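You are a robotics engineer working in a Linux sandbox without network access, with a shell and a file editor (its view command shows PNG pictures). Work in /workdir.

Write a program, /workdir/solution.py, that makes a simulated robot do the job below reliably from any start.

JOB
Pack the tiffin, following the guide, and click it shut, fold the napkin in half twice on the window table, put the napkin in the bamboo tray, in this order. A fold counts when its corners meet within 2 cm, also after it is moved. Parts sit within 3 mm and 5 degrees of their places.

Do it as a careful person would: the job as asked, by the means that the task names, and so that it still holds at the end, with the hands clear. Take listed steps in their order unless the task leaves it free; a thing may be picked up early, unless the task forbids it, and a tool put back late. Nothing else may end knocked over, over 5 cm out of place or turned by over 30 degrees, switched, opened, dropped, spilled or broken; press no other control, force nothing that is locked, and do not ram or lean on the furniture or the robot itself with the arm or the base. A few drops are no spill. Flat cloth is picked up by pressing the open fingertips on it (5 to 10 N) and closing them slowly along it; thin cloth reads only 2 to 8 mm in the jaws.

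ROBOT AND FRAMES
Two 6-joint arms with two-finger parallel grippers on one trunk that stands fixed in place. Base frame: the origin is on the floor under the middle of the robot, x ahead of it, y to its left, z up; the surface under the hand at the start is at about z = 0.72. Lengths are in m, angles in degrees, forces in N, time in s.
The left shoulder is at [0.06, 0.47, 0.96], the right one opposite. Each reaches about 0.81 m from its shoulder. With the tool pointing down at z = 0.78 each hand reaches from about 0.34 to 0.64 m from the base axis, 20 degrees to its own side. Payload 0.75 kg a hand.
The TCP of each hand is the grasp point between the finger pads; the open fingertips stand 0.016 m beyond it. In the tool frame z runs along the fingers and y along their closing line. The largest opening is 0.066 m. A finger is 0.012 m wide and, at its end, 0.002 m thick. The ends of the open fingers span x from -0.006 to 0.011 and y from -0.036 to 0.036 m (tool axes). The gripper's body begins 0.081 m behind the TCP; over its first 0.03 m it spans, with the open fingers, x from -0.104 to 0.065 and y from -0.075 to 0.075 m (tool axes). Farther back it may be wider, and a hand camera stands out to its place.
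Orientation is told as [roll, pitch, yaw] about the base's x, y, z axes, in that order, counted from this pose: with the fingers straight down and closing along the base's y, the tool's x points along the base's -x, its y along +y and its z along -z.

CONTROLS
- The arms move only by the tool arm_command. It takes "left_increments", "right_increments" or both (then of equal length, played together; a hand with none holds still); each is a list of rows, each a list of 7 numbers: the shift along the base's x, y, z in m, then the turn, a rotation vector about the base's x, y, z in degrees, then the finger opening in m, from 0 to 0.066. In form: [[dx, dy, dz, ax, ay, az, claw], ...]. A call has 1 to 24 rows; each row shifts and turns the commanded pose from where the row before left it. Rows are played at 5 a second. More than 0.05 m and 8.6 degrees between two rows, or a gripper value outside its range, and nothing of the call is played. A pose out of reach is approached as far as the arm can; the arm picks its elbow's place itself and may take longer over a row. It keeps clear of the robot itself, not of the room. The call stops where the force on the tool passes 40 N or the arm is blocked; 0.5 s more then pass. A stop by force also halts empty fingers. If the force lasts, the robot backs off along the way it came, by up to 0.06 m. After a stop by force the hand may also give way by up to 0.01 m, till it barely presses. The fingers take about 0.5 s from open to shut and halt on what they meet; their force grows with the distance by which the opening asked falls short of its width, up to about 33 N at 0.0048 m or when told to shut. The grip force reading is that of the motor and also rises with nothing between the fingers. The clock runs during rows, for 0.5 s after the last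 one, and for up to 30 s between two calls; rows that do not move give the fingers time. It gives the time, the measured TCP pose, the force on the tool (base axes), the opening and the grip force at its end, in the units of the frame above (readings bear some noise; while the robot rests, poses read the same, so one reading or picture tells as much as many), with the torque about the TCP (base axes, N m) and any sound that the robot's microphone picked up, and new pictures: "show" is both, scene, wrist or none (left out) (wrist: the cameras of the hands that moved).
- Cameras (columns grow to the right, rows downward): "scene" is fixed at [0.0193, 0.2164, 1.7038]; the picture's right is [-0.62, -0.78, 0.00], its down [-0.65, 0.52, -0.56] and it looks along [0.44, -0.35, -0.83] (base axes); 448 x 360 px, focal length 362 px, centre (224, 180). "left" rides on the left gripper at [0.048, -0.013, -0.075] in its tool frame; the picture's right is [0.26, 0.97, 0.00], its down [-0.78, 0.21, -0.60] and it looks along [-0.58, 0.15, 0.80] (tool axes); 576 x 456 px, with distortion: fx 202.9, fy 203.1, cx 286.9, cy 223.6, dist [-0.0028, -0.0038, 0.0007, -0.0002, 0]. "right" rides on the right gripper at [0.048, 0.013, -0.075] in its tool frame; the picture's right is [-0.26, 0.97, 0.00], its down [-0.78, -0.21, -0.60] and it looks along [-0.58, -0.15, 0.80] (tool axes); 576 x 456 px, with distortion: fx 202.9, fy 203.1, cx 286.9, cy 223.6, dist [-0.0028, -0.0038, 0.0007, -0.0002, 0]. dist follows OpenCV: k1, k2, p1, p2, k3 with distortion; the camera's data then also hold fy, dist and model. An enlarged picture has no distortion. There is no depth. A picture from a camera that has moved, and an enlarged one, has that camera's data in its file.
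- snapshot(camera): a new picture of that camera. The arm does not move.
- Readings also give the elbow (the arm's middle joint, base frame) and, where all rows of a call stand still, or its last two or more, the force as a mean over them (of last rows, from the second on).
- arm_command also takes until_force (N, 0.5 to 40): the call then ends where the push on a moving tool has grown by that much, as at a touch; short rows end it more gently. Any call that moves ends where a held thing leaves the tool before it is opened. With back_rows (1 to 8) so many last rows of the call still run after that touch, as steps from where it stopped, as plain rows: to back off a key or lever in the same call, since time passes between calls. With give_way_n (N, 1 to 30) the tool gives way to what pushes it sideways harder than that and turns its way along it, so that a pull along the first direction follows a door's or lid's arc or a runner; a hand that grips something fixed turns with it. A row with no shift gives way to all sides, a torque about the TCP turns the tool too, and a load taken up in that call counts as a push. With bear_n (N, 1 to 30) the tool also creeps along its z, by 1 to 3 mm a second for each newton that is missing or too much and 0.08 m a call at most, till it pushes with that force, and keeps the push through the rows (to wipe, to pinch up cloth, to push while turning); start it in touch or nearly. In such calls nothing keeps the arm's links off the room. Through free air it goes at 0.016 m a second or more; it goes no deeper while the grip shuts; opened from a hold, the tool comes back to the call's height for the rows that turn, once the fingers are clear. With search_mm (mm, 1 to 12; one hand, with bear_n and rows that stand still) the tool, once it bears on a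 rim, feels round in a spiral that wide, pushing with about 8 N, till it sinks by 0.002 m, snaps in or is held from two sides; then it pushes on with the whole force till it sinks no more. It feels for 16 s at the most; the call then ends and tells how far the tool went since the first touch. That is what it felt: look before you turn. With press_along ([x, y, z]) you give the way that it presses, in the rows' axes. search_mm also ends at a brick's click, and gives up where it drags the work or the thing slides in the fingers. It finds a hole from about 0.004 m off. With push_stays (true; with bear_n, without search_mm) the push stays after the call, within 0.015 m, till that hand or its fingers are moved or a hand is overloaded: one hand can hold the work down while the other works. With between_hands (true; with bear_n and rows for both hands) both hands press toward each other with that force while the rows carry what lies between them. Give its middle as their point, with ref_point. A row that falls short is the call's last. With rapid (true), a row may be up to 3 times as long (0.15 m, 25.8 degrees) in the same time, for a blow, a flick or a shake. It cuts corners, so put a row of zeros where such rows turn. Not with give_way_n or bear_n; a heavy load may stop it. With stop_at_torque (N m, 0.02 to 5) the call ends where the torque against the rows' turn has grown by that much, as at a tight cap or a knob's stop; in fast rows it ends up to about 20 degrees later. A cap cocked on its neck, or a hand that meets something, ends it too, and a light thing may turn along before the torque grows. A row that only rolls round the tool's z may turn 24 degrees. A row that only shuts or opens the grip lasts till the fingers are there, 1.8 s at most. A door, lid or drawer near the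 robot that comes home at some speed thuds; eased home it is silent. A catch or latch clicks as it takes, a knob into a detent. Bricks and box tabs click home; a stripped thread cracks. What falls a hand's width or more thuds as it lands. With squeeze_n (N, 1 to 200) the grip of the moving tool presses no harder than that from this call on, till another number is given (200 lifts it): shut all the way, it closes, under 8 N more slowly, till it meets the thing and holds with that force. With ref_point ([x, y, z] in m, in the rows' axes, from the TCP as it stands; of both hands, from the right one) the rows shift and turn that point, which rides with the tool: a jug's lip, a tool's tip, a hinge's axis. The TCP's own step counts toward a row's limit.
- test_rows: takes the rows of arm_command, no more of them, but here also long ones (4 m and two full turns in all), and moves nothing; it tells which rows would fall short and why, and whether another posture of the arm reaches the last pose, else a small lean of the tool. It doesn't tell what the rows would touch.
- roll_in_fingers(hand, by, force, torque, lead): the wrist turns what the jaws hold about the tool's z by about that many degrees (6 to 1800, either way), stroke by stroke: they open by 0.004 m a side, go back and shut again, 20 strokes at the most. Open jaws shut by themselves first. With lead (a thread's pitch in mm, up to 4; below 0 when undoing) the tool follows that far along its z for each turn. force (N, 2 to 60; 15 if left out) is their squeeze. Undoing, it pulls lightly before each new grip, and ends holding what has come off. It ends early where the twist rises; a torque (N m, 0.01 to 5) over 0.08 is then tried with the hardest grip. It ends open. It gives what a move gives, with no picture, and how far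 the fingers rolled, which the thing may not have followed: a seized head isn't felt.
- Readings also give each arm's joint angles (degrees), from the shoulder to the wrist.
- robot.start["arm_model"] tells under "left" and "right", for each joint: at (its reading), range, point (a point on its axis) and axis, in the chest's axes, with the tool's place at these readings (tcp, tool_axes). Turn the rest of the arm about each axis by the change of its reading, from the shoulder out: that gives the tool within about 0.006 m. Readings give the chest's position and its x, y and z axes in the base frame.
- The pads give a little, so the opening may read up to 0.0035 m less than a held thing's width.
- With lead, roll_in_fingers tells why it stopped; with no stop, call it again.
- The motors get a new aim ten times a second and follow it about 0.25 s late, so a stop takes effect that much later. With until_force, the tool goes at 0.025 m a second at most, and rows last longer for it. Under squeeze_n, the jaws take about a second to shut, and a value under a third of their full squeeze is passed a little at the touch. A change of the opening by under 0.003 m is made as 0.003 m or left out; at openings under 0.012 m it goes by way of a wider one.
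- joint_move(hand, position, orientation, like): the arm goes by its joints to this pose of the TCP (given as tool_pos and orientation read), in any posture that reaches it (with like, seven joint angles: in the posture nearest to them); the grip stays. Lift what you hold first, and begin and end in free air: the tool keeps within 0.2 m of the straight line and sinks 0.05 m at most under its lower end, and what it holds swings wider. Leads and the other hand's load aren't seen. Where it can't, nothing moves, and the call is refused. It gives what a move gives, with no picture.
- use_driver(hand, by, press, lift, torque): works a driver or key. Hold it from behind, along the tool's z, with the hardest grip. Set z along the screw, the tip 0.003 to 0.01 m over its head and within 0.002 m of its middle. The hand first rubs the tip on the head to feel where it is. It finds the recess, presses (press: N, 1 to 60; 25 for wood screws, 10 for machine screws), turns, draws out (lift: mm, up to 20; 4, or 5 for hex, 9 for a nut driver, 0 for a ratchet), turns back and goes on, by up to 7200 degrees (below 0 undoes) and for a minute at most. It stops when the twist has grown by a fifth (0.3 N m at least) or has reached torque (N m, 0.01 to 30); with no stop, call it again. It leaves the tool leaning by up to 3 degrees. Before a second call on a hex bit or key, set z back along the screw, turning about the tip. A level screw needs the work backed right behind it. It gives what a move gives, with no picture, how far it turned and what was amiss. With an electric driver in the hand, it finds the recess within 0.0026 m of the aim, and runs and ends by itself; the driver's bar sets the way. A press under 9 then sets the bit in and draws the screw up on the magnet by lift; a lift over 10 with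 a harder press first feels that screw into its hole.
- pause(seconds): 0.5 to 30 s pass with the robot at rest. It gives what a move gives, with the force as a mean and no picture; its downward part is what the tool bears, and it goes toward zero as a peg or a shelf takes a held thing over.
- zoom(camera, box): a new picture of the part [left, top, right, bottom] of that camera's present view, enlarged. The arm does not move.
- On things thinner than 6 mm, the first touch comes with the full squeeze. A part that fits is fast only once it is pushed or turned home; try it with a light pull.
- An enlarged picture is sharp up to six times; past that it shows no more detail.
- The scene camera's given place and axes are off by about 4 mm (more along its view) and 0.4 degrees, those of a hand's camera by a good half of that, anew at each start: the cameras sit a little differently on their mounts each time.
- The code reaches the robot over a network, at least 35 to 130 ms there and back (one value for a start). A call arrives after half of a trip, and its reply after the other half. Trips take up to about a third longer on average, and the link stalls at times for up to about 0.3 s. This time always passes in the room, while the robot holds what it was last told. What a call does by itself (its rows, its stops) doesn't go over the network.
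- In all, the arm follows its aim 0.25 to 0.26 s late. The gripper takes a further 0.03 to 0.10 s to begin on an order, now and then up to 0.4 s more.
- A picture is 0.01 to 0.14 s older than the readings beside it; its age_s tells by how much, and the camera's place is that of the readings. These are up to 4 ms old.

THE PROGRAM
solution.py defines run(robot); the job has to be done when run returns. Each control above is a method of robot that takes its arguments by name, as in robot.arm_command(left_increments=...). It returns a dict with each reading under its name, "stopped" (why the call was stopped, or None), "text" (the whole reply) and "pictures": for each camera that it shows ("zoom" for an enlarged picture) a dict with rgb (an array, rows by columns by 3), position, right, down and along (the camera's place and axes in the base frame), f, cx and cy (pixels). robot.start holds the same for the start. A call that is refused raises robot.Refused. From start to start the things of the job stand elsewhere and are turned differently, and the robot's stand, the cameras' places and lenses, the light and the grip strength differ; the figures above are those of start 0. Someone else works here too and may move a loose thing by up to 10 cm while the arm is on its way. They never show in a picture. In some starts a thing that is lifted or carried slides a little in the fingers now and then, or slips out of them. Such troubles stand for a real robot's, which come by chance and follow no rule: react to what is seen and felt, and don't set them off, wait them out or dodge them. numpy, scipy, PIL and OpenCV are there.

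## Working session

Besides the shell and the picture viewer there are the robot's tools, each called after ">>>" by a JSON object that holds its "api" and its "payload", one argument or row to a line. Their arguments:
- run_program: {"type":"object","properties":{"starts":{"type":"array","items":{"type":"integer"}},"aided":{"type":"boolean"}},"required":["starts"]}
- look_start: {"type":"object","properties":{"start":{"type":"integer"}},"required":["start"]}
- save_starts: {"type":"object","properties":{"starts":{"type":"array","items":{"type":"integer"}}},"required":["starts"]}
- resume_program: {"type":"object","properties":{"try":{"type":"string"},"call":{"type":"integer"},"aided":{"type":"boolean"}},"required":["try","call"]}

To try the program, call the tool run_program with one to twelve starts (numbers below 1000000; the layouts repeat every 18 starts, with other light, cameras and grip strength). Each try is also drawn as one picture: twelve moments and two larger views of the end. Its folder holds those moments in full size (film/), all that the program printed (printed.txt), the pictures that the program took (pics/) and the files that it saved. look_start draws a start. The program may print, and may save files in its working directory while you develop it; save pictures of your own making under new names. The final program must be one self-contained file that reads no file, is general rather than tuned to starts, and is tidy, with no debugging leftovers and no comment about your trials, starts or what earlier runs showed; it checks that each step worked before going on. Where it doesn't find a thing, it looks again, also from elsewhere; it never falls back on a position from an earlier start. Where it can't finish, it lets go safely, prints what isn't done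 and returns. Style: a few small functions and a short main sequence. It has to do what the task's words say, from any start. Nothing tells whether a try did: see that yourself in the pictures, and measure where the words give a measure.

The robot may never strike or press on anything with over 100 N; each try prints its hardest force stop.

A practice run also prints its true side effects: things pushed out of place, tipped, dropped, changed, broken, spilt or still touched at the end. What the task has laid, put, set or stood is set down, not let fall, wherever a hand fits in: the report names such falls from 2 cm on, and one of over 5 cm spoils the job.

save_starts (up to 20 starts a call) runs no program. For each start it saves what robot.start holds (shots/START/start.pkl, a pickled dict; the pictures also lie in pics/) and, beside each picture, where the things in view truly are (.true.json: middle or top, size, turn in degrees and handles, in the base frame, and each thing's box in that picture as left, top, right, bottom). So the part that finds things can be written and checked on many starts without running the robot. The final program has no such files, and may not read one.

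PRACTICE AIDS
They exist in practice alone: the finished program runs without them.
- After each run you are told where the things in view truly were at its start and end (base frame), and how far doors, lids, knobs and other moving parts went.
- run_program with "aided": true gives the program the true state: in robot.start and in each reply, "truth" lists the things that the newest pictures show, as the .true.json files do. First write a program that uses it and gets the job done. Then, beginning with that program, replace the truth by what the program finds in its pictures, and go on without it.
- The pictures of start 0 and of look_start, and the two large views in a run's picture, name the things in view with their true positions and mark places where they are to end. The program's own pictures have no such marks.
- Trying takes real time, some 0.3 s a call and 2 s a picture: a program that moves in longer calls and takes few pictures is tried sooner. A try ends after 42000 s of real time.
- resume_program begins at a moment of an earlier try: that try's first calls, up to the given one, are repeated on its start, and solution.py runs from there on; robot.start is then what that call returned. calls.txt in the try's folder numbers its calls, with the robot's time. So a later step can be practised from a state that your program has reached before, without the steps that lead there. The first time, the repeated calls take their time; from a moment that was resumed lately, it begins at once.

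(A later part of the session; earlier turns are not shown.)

```bash
cd /workdir && cat > t23.py <<'E'
def run(robot):
    d=Dev(robot,'/workdir/data/s59_3.pkl'); L,R=d.L,d.R; R.opening=0.; globals().update(DEBUG=lambda *a:None); tray=mine(d,d.true('bamboo tray')[0]['centre'])
    def meas(tag,f):
        if DRY: return
        r=d.scene(at(R.tip,.75),.16); c=corners(d); o=c[[2,1,0,3]] if f<0 else c[[3,0,1,2]]
        v=-o[:,2] if tag=='hang' else -f*o[:,1]; print(tag,((v-v[0])*1e3).round().astype(int)[1:],'' if tag=='hang' else 'x%s top%d'%(((o[:,0]-o[0,0])*1e3).round().astype(int)[1:],d.true('napkin')[0]['top_z']*1e3-720),end=' ')
    def go(f,y0,pl,step=.012,within=.004):
        g=carry({R:(np.zeros(3),hand_pose(0))},f*np.pi/2,[(P(.36,y0+f*w,TABLE_Z+h),0,l) for w,h,l in pl],step)
        if within: settle(g,within)
    def std(l,h=.014): return [(-.13,.105,l),(-.1,.086,l),(-.03,.028,l),(0,h,l)]
    def up(f,y0,back,l):
        sweep({R:[R.reaching(at(R.tip,TABLE_Z+.15),R.rot)]}); go(f,y0,[(-back,.145,l)]*3,.02,0); meas('hang',f)
    for name,f,y0,back,pl,more in [('lean0',-1,-.035,.15,std(0),[(.04,.012,0)]),
        ('lean.85',-1,-.02,.15,std(.85,.011),[(.04,.009,.85)]),
        ('steep',-1,-.02,.13,[(-.115,.105,.7),(-.1,.08,.7),(-.07,.045,.7),(-.04,.02,.7),(0,.012,.7)],[(.01,.045,.7),(.04,.012,.7)]),
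        ('taut',-1,-.06,.2,[(-.18,.105,.7),(-.1,.085,.7),(-.03,.05,.7),(0,.012,.7)],[(-.005,.004,.7),(.02,.004,.7)]),
        ('plusy',1,.08,.15,std(0),[(.02,.012,0)])]:
        up(f,y0,back,pl[0][2]); go(f,y0,pl); meas(name,f); go(f,y0,more); meas('more',f); print()
    # over the rim
    y0=tray[1]+.095; up(1,y0,.03,0); go(1,y0,[(-.03,.13,0),(0,.1,0),(.03,.06,0),(.08,.03,0),(.17,.014,0),(.22,.012,0)]); meas('rim',1)
    d.save()
E
cat t_common.py t23.py > t.py; ./build.sh t.py; DRY=1 python3 dry.py 3 data/s59_3.pkl | tail -3
```

```text
dry ok 74.8 35
```

>>> {"api": "resume_program", "payload": {
  "try": "059_start3",
  "call": 103,
  "aided": true
}}

```text
start 3: the program ran to its end; ended at 241 s after 57 calls; force stops 0; side effects: tf napkin is still touched; picture: runs/060_start3/film.png
truly, at the start (base frame, m): yellow rice tin middle [0.53, -0.465, 0.752], turned -90.0 degrees; roti roll middle [0.294, -0.465, 0.739], turned 0.0 degrees; roti roll middle [0.354, -0.465, 0.739], turned 0.0 degrees; roti roll middle [0.426, -0.442, 0.739], turned 148.0 degrees; laddoo sweet middle [0.501, -0.255, 0.747], turned -90.0 degrees; laddoo sweet middle [0.501, -0.33, 0.747], turned -90.0 degrees; laddoo sweet middle [0.593, -0.206, 0.747], turned 36.0 degrees; laddoo sweet middle [0.569, -0.33, 0.747], turned -90.0 degrees; red tiffin tin middle [0.335, -0.602, 0.752], turned -90.0 degrees; green tiffin tin middle [0.42, -0.728, 0.755], turned -90.0 degrees; tiffin lid middle [0.52, -0.615, 0.744], turned -90.0 degrees; napkin middle [0.433, 0.092, 0.72], its own corners [[0.309, 0.237, 0.721], [0.288, -0.022, 0.721], [0.55, -0.046, 0.721], [0.571, 0.213, 0.722]], 100% lying open; window table top [0.605, -0.45, 0.72], turned -90.0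 degrees; tray top [0.367, -0.265, 0.733], turned -88.0 degrees; bamboo tray middle [0.367, -0.265, 0.739], turned -88.0 degrees; blue board middle [0.435, -0.49, 0.724], turned -90.0 degrees
truly, at the end (base frame, m): yellow rice tin middle [0.53, -0.465, 0.752], turned -90.0 degrees; roti roll middle [0.294, -0.465, 0.739], turned 0.0 degrees; roti roll middle [0.354, -0.465, 0.739], turned 0.0 degrees; roti roll middle [0.426, -0.442, 0.739], turned 149.0 degrees; laddoo sweet middle [0.501, -0.255, 0.747], turned -90.0 degrees; laddoo sweet middle [0.501, -0.33, 0.747], turned -90.0 degrees; laddoo sweet middle [0.593, -0.206, 0.747], turned 36.0 degrees; laddoo sweet middle [0.569, -0.33, 0.747], turned -90.0 degrees; red tiffin tin middle [0.335, -0.602, 0.752], turned -90.0 degrees; green tiffin tin middle [0.42, -0.728, 0.755], turned -90.0 degrees; tiffin lid middle [0.52, -0.615, 0.744], turned -90.0 degrees; napkin middle [0.354, 0.003, 0.727], its own corners [[0.406, -0.078, 0.721], [0.389, -0.014, 0.722], [0.419, -0.046, 0.722], [0.416, -0.05, 0.721]], 26% lying open; window table top [0.605, -0.45, 0.72], turned -90.0 degrees; tray top [0.366, -0.298, 0.733], turned -87.0 degrees; bamboo tray middle [0.366, -0.298, 0.739], turned -87.0 degrees
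hang [-1 23  5]  lean0 [ 6 35 25] x[-6 -5 -2] top36 more [ 5 34 25] x[-7 -5 -2] top33 
hang [-4 20  0]  lean.85 [10 38 22] x[-10 -13  -9] top31 more [ 9 37 21] x[-11 -15 -10] top31 
hang [-2 23  3]  steep [ 3 33 18] x[ 4 -2  6] top29 more [ 2 32 15] x[ 4 -3  6] top30 
hang [-3 24  3]  taut [ 9 38 22] x[ -8 -15 -10] top33 more [ 8 38 19] x[ -8 -16  -9] top33 
hang [ 21  -8 -13]  plusy [24 -4 -6] x[-6  3  6] top41 more [23 -4 -6] x[-7  3  6] top41 
hang [27 -2 -6]  rim [ 28 -36  -4] x[-10 -27   3] top42
```

```bash
cd /workdir
python3 - <<'E'
s=open('src/70_napkin.py').read()
i=s.index('def hover('); j=s.index('def levelling')
s=s[:i]+'''def hover(poses, box, red=None):
    """Bring the hands over their poses, and correct these by the edges and the stripes seen from there."""
    for height in (0.2, 0.09):
        settle({arm: arm.reaching(pos + rot @ TIP + height * UP, rot) for arm, (pos, rot) in poses.items()}, height / 8)
    better = {}
    for arm, (pos, rot) in poses.items():
        view = look(arm)
        shift = Cloth([view], arm.tip, 0.19).recentre(box) - box.middle
        if np.linalg.norm(shift) > 0.025:
            raise Mishap("the napkin has moved")
        if red is not None:
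            shift = shift - red * stripes(view, pos + shift + rot @ TIP, red, (-0.042, 0.042))
        better[arm] = pos + shift, rot
        DEBUG("hover", {arm: shift})
    return better


def lift_off(arms, height):
    """Take the push off pressing hands and raise them straight up."""
    goals = {arm: arm.pos[2] + height for arm in arms}
    for step in (0.012, *[max(0.003, height / 2)] * 16):
        if low := [arm for arm in arms if arm.pos[2] < goals[arm] - 0.0015]:
            play({arm: [[0, 0, step, 0, 0, 0, arm.opening]] for arm in low})


'''+s[j:]
i=s.index('def press_astride('); j=s.index('def stroke')
s=s[:i]+'''def press_astride(poses, red):
    """Press the fingertips on evenly beside a middle line, where a red stripe begins; give the poses that do so."""
    poses, off = dict(poses), list(poses)
    for tolerance in (0.002, 0.002, 0.003, CHECKS):
        press_on({arm: poses[arm] for arm in off})
        misses = {arm: stripes(look(arm), arm.tip, red, (-0.042, 0.042)) for arm in off}
        DEBUG("pressed", misses)
        off = [arm for arm in off if abs(misses[arm]) > tolerance]
        if not off:
            return poses
        poses.update({arm: (poses[arm][0] - misses[arm] * red, poses[arm][1]) for arm in off})
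        lift_off(off, 0.016)


'''+s[j:]
i=s.index('    level = arm.pos[2]\n    stroke'); j=s.index('    arm.grip(0.0, 2)')
s=s[:i]+'''    stroke([arm], [*np.linspace(arm.opening, ridge, 11)[1:], ridge])
    lift_off([arm], rise)
'''+s[j:]
s=s.replace("""        stroke(poses, [*np.linspace(0.012, 0.04, 8), 0.04])
""","""        stroke(poses, [*np.linspace(0.012, 0.04, 8), 0.04])
        lift_off(poses, 0.016)
""")
s=s.replace("pinch_layer(hover(poses, box), red * box.axes[0])","pinch_layer(hover(poses, box, red * box.axes[0]), red * box.axes[0])").replace("press_astride(hover({arm: pose}, box), red)","press_astride(hover({arm: pose}, box, red), red)")
open('src/70_napkin.py','w').write(s)
E
cat > t24.py <<'E'
def run(robot):
    k=int(open('/workdir/k.txt').read()); DRY or open('/workdir/k.txt','w').write(str(k+1))
    d=Dev(robot,'/workdir/data/s59_%s.pkl'%open('/workdir/st.txt').read().strip()); L,R=d.L,d.R; hook(d); napkin_hooks(d); d.stage=2
    def meas(tag,f):
        if DRY: return
        r=d.scene(at(R.tip,.76),.14); cv2.imwrite('z_%02d_%s.png'%(d.n,tag),r['pictures']['zoom']['rgb'][...,::-1]); d.n+=1
        c=corners(d); o=c[[2,1,0,3]] if f<0 else c[[3,0,1,2]]
        v=-o[:,2] if tag=='hang' else -f*o[:,1]; print(tag,((v-v[0])*1e3).round().astype(int)[1:],'x%s'%(((o[:,0]-o[0,0])*1e3).round().astype(int)[1:]),'' if tag=='hang' else 'MAX%d'%(1e3*max(np.linalg.norm(a-b) for a in c for b in c)),end=' ')
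    def go(f,y0,pl,step=.012,within=.004):
        g=carry({R:(np.zeros(3),hand_pose(0))},f*np.pi/2,[(P(.33,y0+f*w,TABLE_Z+h),0,l) for w,h,l in pl],step)
        if within: settle(g,within)
    depth,w=V[k%len(V)]; print('depth',depth,'w',w)
    if DRY: box=d.boxes[1]
    else:
        d.scene(P(.4,.03,.73),.2); c=np.array([mine(d,p) for p in corners(d)]); a=bearing(c[0]+c[3]-c[1]-c[2])-np.pi/2; ax=turn(a*UP).T[:2]; box=Box(at(c.mean(0)-.0635*ax[0],TABLE_Z),np.array([.133,.262]),a,ax)
    R.opening=w; red=-box.axes[1]; pose=R.reaching(box.middle+(depth-.066)*box.axes[0],hand_pose(box.angle),box.angle)
    press_astride(hover({R:pose},box,red),red)
    if w>.05: pinch_layers(R,.018,.006)
    else:
        stroke([R],[*np.linspace(.036,.012,7),0,0,0])
        if R.width>.005: print('jam',end=' '); stroke([R],(.026,.026,0,0,0))
    DEBUG('shut',[R],[drawn_in(R,red,.03 if w>.05 else .015)]); settle({R:(R.pos+.03*UP,R.rot)},.004); print()
    for f,y0 in ((1,.09),(-1,-.05)):
        sweep({R:[R.reaching(at(R.tip,TABLE_Z+.17),R.rot)]}); go(f,y0,[(-.14,.17,0)]*3,.02,0); meas('hang',f)
        go(f,y0,[(-.125,.11,0),(-.1,.08,0),(-.07,.048,0),(-.04,.024,0),(0,.014,0)]); meas('laid%+d'%f,f); print()
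    R.grip(.02,2); go(f,y0,[(.02,.035,0),(.025,.1,0)],.01,0); meas('left',f); d.save()
V=[(.02,.04),(.035,.062),(.018,.062),(.04,.04)]
E
echo 0 > k.txt; echo 3 > st.txt; cat t_common.py t_naph.py t24.py > t.py; ./build.sh t.py; DRY=1 python3 dry.py 3 data/s59_3.pkl | tail -3
```

```text
dry ok 37.0 20
```

>>> {"api": "resume_program", "payload": {
  "try": "059_start3",
  "call": 68,
  "aided": true
}}

```text
start 3: the program ran to its end; ended at 209 s after 78 calls; force stops 0; side effects: none; picture: runs/061_start3/film.png
truly, at the start (base frame, m): yellow rice tin middle [0.53, -0.465, 0.752], turned -90.0 degrees; roti roll middle [0.294, -0.465, 0.739], turned 0.0 degrees; roti roll middle [0.354, -0.465, 0.739], turned 0.0 degrees; roti roll middle [0.426, -0.442, 0.739], turned 148.0 degrees; laddoo sweet middle [0.501, -0.255, 0.747], turned -90.0 degrees; laddoo sweet middle [0.501, -0.33, 0.747], turned -90.0 degrees; laddoo sweet middle [0.593, -0.206, 0.747], turned 36.0 degrees; laddoo sweet middle [0.569, -0.33, 0.747], turned -90.0 degrees; red tiffin tin middle [0.335, -0.602, 0.752], turned -90.0 degrees; green tiffin tin middle [0.42, -0.728, 0.755], turned -90.0 degrees; tiffin lid middle [0.52, -0.615, 0.744], turned -90.0 degrees; napkin middle [0.433, 0.092, 0.72], its own corners [[0.309, 0.237, 0.721], [0.288, -0.022, 0.721], [0.55, -0.046, 0.721], [0.571, 0.213, 0.722]], 100% lying open; window table top [0.605, -0.45, 0.72], turned -90.0 degrees; tray top [0.367, -0.265, 0.733], turned -88.0 degrees; bamboo tray middle [0.367, -0.265, 0.739], turned -88.0 degrees; blue board middle [0.435, -0.49, 0.724], turned -90.0 degrees
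truly, at the end (base frame, m): yellow rice tin middle [0.53, -0.465, 0.752], turned -90.0 degrees; roti roll middle [0.294, -0.465, 0.739], turned 0.0 degrees; roti roll middle [0.354, -0.465, 0.739], turned 0.0 degrees; roti roll middle [0.426, -0.442, 0.739], turned 148.0 degrees; laddoo sweet middle [0.501, -0.255, 0.747], turned -90.0 degrees; laddoo sweet middle [0.501, -0.33, 0.747], turned -90.0 degrees; laddoo sweet middle [0.593, -0.206, 0.747], turned 36.0 degrees; laddoo sweet middle [0.569, -0.33, 0.747], turned -90.0 degrees; red tiffin tin middle [0.335, -0.602, 0.752], turned -90.0 degrees; green tiffin tin middle [0.42, -0.728, 0.755], turned -90.0 degrees; tiffin lid middle [0.52, -0.615, 0.744], turned -90.0 degrees; napkin middle [0.315, 0.007, 0.732], its own corners [[0.28, 0.103, 0.722], [0.288, 0.054, 0.72], [0.334, 0.033, 0.722], [0.346, 0.071, 0.747]], 31% lying open; window table top [0.605, -0.45, 0.72], turned -90.0 degrees; tray top [0.367, -0.265, 0.733], turned -88.0 degrees; bamboo tray middle [0.367, -0.265, 0.739], turned -88.0 degrees; blue board middle [0.435, -0.49, 0.724], turned -90.0 degrees
depth 0.02 w 0.04
hov [[6,-5]] r+4 r-10 r-7 r-1 shut [[-1,-3]] w 3.0 
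hang [ 23  19 -27] x[-52 -47   8]  laid+1 [ 1 74 35] x[-41 -63   6] MAX97 
hang [ 47  47 -10] x[-52 -62  -5]  laid-1 [21 70 39] x[-45 -54  13] MAX88 
left [21 70 38] x[-46 -54  12] MAX88
```

>>> {"api": "resume_program", "payload": {
  "try": "059_start3",
  "call": 68,
  "aided": true
}}

```text
start 3: the program ran to its end; ended at 176 s after 46 calls; force stops 0; side effects: none; picture: runs/062_start3/film.png
truly, at the start (base frame, m): yellow rice tin middle [0.53, -0.465, 0.752], turned -90.0 degrees; roti roll middle [0.294, -0.465, 0.739], turned 0.0 degrees; roti roll middle [0.354, -0.465, 0.739], turned 0.0 degrees; roti roll middle [0.426, -0.442, 0.739], turned 148.0 degrees; laddoo sweet middle [0.501, -0.255, 0.747], turned -90.0 degrees; laddoo sweet middle [0.501, -0.33, 0.747], turned -90.0 degrees; laddoo sweet middle [0.593, -0.206, 0.747], turned 36.0 degrees; laddoo sweet middle [0.569, -0.33, 0.747], turned -90.0 degrees; red tiffin tin middle [0.335, -0.602, 0.752], turned -90.0 degrees; green tiffin tin middle [0.42, -0.728, 0.755], turned -90.0 degrees; tiffin lid middle [0.52, -0.615, 0.744], turned -90.0 degrees; napkin middle [0.433, 0.092, 0.72], its own corners [[0.309, 0.237, 0.721], [0.288, -0.022, 0.721], [0.55, -0.046, 0.721], [0.571, 0.213, 0.722]], 100% lying open; window table top [0.605, -0.45, 0.72], turned -90.0 degrees; tray top [0.367, -0.265, 0.733], turned -88.0 degrees; bamboo tray middle [0.367, -0.265, 0.739], turned -88.0 degrees; blue board middle [0.435, -0.49, 0.724], turned -90.0 degrees
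truly, at the end (base frame, m): yellow rice tin middle [0.53, -0.465, 0.752], turned -90.0 degrees; roti roll middle [0.294, -0.465, 0.739], turned 0.0 degrees; roti roll middle [0.354, -0.465, 0.739], turned 0.0 degrees; roti roll middle [0.426, -0.442, 0.739], turned 148.0 degrees; laddoo sweet middle [0.501, -0.255, 0.747], turned -90.0 degrees; laddoo sweet middle [0.501, -0.33, 0.747], turned -90.0 degrees; laddoo sweet middle [0.593, -0.206, 0.747], turned 36.0 degrees; laddoo sweet middle [0.569, -0.33, 0.747], turned -90.0 degrees; red tiffin tin middle [0.335, -0.602, 0.752], turned -90.0 degrees; green tiffin tin middle [0.42, -0.728, 0.755], turned -90.0 degrees; tiffin lid middle [0.52, -0.615, 0.744], turned -90.0 degrees; napkin middle [0.346, -0.015, 0.73], its own corners [[0.369, 0.082, 0.726], [0.369, 0.051, 0.72], [0.385, 0.042, 0.721], [0.373, 0.044, 0.74]], 26% lying open; window table top [0.605, -0.45, 0.72], turned -90.0 degrees; tray top [0.367, -0.265, 0.733], turned -88.0 degrees; bamboo tray middle [0.367, -0.265, 0.739], turned -88.0 degrees; blue board middle [0.435, -0.49, 0.724], turned -90.0 degrees
depth 0.035 w 0.062
hov [[5,-5]] r+2 shut [[3,-5]] w 2.2 
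hang [ 13 -12 -15] x[ 5 20 25]  laid+1 [51 35 36] x[13 21 27] MAX52 
hang [  1  23 -24] x[2 1 0]  laid-1 [ 9 40  3] x[-16 -18 -12] MAX44 
left [ 9 40  2] x[-16 -16 -12] MAX43
```

```bash
cd /workdir
cp src/70_napkin.py old/70_napkin_B3.py
python3 - <<'E'
s=open('src/70_napkin.py').read()
s=s.replace('''    def box(self):
        """The rectangle round it, turned by 45 degrees at most."""
        middle, sides, degrees = cv2.minAreaRect(np.float32(self.points))
        quarters = round(degrees / 90)
        angle = np.radians(degrees - 90 * quarters)
        return Box(at(middle, TABLE_Z), np.array(sides[::-1] if quarters % 2 else sides), angle, turn(angle * UP).T[:2])
''','''    def box(self, near):
        """The rectangle that fits it, with its first axis near a bearing."""
        angle = near + wrap(np.angle(((self.outward @ [1, 1j]) ** 4).sum()) / 4 - near, np.pi / 2)
        axes = turn(angle * UP).T[:2]
        along = self.points @ axes[:, :2].T
        low, high = np.percentile(along, [5, 95], axis=0)
        return Box(at((low + high) / 2 @ axes, TABLE_Z), (high - low) / 0.9, angle, axes)
''')
s=s.replace("def survey(arm, guess):","def survey(arm, guess, near=0.0):").replace("Cloth(views, guess, 0.33).box()","Cloth(views, guess, 0.33).box(near)")
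s=s.replace('''        self.mask = cv2.morphologyEx(mask, cv2.MORPH_CLOSE, disc(4)) > 0
''','''        _, patches, sizes, _ = cv2.connectedComponentsWithStats(cv2.morphologyEx(mask, cv2.MORPH_CLOSE, disc(4)))
        self.mask = (patches > 0) & (sizes[patches, cv2.CC_STAT_AREA] > 1000)
''')
i=s.index('def drape('); j=s.index('def slide_napkin')
s=s[:i]+'''def drape(holds, ahead, end, toward, run):
    """Lift pinched cloth till it hangs, brush it along toward a bearing and lay it flat up to `end`; give the turn made."""
    start, spin = at(np.mean([arm.tip - tip for arm, (tip, _) in holds.items()], 0), TABLE_Z), wrap(toward - ahead, np.pi)
    begin = end - run * heading(toward)
    settle(carry(holds, ahead, [(start + 0.03 * UP, 0)]), 0.003)
    DEBUG("lifted", holds)
    carry(holds, ahead, [(start + (begin - start) * k + 0.143 * UP, spin * k) for k in (0, 0.25, 0.5, 0.75, 1, 1, 1)])
    DEBUG("hang", toward)
    slope = [(end + way * heading(toward) + height * UP, spin) for way, height in ((0.02 - run, 0.105), (-0.1, 0.082), (-0.04, 0.028), (0, 0.014))]
    settle(carry(holds, ahead, slope, 0.012), 0.004)
    DEBUG("down", toward)
    return spin


def let_go(arms, toward):
    """Open the fingers a little, and tip the ridge over forward on the way up."""
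    for arm in arms:
        arm.opening = 0.02
    play({arm: [[0] * 6 + [w] for w in (0.012, 0.02)] for arm in arms})
    sweep({arm: [(arm.pos + way * heading(toward) + rise * away(arm.rot), arm.rot) for way, rise in ((0.02, 0.02), (0.025, 0.08))] for arm in arms}, 0.01)


'''+s[j:]
i=s.index('def carry('); j=s.index('def drape(')
s=s[:i]+'''def carry(holds, ahead, places, step=0.02):
    """Take what the hands hold through places, each a point for its middle and a turn; give the last poses.

    holds gives each hand's fingertips and orientation for the middle at the origin and no turn. A hand
    that has to lean for its reach does so about the held crease, which lies across the bearing `ahead`.
    """
    ways = {arm: [] for arm in holds}
    for point, spin in places:
        for arm, (tip, rot) in holds.items():
            tip, toward = point + turn(spin * UP) @ tip, ahead + spin
            toward += np.pi * (heading(toward) @ (tip - arm.shoulder) < 0)
            ways[arm].append(arm.reaching(tip, turn(spin * UP) @ rot, toward))
    sweep(ways, step)
    return {arm: way[-1] for arm, way in ways.items()}


'''+s[j:]
i=s.index('    drape({left: (half'); j=s.index('def put_napkin')
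s=s[:i]+'''    drape({left: (half, poses[left][1]), right: (-half, poses[right][1])}, bearing(half) + np.pi / 2, FIRST_END, FIRST_WAY, 0.16)
    let_go(poses, FIRST_WAY)
    DEBUG("left", FIRST_WAY)


def jaw_pose(lower, rot, opening):
    """The pose that puts the lower fingertip of a leaning hand at a point."""
    return tip_pose(lower + opening / 2 * rot[:, 1] * np.sign(rot[2, 1]), rot)


def second_fold(left, right, box, red):
    """Hump the doubled napkin, take both layers of its open edge by their faces, let the ends hang, and draw them out."""
    (inward, across), back = box.axes, box.angle + np.pi
    right.opening, left.opening, red = 0.062, 0.044, red * across
    pose = right.reaching(box.middle + DEPTH * inward, hand_pose(box.angle, 0.4, back), back)
    press_astride(hover({right: pose}, box, red), red)
    edge, rot = box.middle - inward * box.sides[0] / 2, hand_pose(box.angle + np.pi / 2, 0.78, box.angle)
    for out, rise in ((0.08, 0.1), (0.035, 0.03)):
        left.move(*jaw_pose(edge - out * inward + rise * UP, rot, left.opening), within=0.004)
    view = look(left)
    shift = Cloth([view], edge, 0.06).recentre(box) - box.middle
    edge = edge + inward * (shift @ inward)
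    edge = edge - red * stripes(view, edge + 0.032 * inward, red, (-0.05, 0.05))
    DEBUG("edge", shift, edge - box.middle, box)
    stroke([right], np.linspace(0.062, HUMP, 8)[1:])
    DEBUG("see", "hump")
    for way, rise in ((-0.012, 0.005), (0.011, 0.004)):
        left.move(*jaw_pose(edge + way * inward + rise * UP, rot, left.opening), step=0.008, within=0.002)
    DEBUG("see", "in")
    for left.opening, way, rise in ((0.03, 0.012, 0.006), (0.016, 0.014, 0.01), (0.0, 0.016, 0.016)):
        left.move(*jaw_pose(edge + way * inward + rise * UP, rot, left.opening), step=0.006)
    DEBUG("see", "clamp")
    pinch_layers(right, 0.018, 0.006)
    DEBUG("shut", [left, right], [])
    half = at(left.tip - right.tip, 0) * 0.48
    drape({left: (half + 0.008 * UP, rot), right: (-half, pose[1])}, box.angle - np.pi / 2, SECOND_END, SECOND_WAY, 0.14)
    DEBUG("see", "down")
    let_go([right], SECOND_WAY)
    left.grip(0.014, 2)
    left.move(left.pos - 0.035 * left.rot[:, 2], step=0.008)
    left.move(left.pos + 0.08 * away(left.rot))
    DEBUG("left", SECOND_WAY)


'''+s[j:]
s=s.replace('''Box = namedtuple''','''FIRST_END, FIRST_WAY = np.array([0.43, -0.015, TABLE_Z]), np.radians(-60)      # where each crease is laid, and from which way
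SECOND_END, SECOND_WAY = np.array([0.36, 0.02, TABLE_Z]), np.radians(-145)
DEPTH, HUMP = 0.005, 0.038
Box = namedtuple''')
s=s.replace("(at(arm.tip, TABLE_Z + 0.025), 0, 0)","(at(arm.tip, TABLE_Z + 0.025), 0)").replace("np.pi / 2), 0)\n            for along","np.pi / 2))\n            for along")
open('src/70_napkin.py','w').write(s)
s=open('t_naph.py').read()
s=s.replace("""        if tag=='closed'""","""        if tag=='edge': return p('edge',m(a[2].axes@a[0]),m(a[2].axes@a[1]))
        if tag=='see':
            d.look(L,a[0]); d.look(R,a[0]); c=np.array([mine(d,k) for k in corners(d)]); y=unit(at(R.rot[:,1],0))
            return a[0]=='down' or p(a[0],m(np.abs((c-R.tip)@y)))
        if tag=='closed'""")
s=s.replace("def box(s): return","def box(s,n): return").replace("bx(P(.40,.035,.72),(.13,.26),.15)","bx(FIRST_END-.058*heading(FIRST_WAY),(.13,.26),FIRST_WAY+y/3)").replace("def recentre(s,b): d.boxes=[k for k in d.boxes if k is not b]; return b.middle","def recentre(s,b): d.boxes=[k for k in d.boxes if k is not b]; return b.middle")
s=s.replace("first_fold(L,R,box,reds[0]); park(L)","first_fold(L,R,box,reds[0]); park(L)").replace("box,_=survey(R,P(.4,.03,TABLE_Z)); second_fold(R,box,reds[1],P(np.clip(tray.pos[0],.345,.39),-.035,TABLE_Z))","box,_=survey(R,FIRST_END-.06*heading(FIRST_WAY),FIRST_WAY); second_fold(L,R,box,reds[1]); park(L)")
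open('t_naph.py','w').write(s)
E
cat > t16.py <<'E'
def run(robot):
    d=Dev(robot); L,R=d.L,d.R; hook(d)
    try:
        L.move(P(.3,.3,.95)); d.calib(); b=d.board.copy(); calibL(d); napkin_steps(d,(1,2))
    except Trouble as e: print('TROUBLE',e)
    finally: d.save()
E
cat t_common.py t_naph.py t16.py > t.py; ./build.sh t.py; for a in ".4,.07" ".355,.08"; do for y in -.3 .3; do AT=$a YAW=$y DRY=1 python3 dry.py 0 2>&1 | tail -2 | tr '\n' ' '; echo; done; done
```

```text
ph [0, 0] TROUBLE the right arm cannot reach [0.407 0.021 0.933] dry ok 101.2 38 
ph [0, 0] TROUBLE the right arm cannot reach [0.409 0.022 0.933] dry ok 103.2 38 
ph [0, 0] TROUBLE the right arm cannot reach [0.407 0.021 0.933] dry ok 101.39999999999999 38 
ph [0, 0] TROUBLE the right arm cannot reach [0.409 0.022 0.933] dry ok 103.2 38 
```

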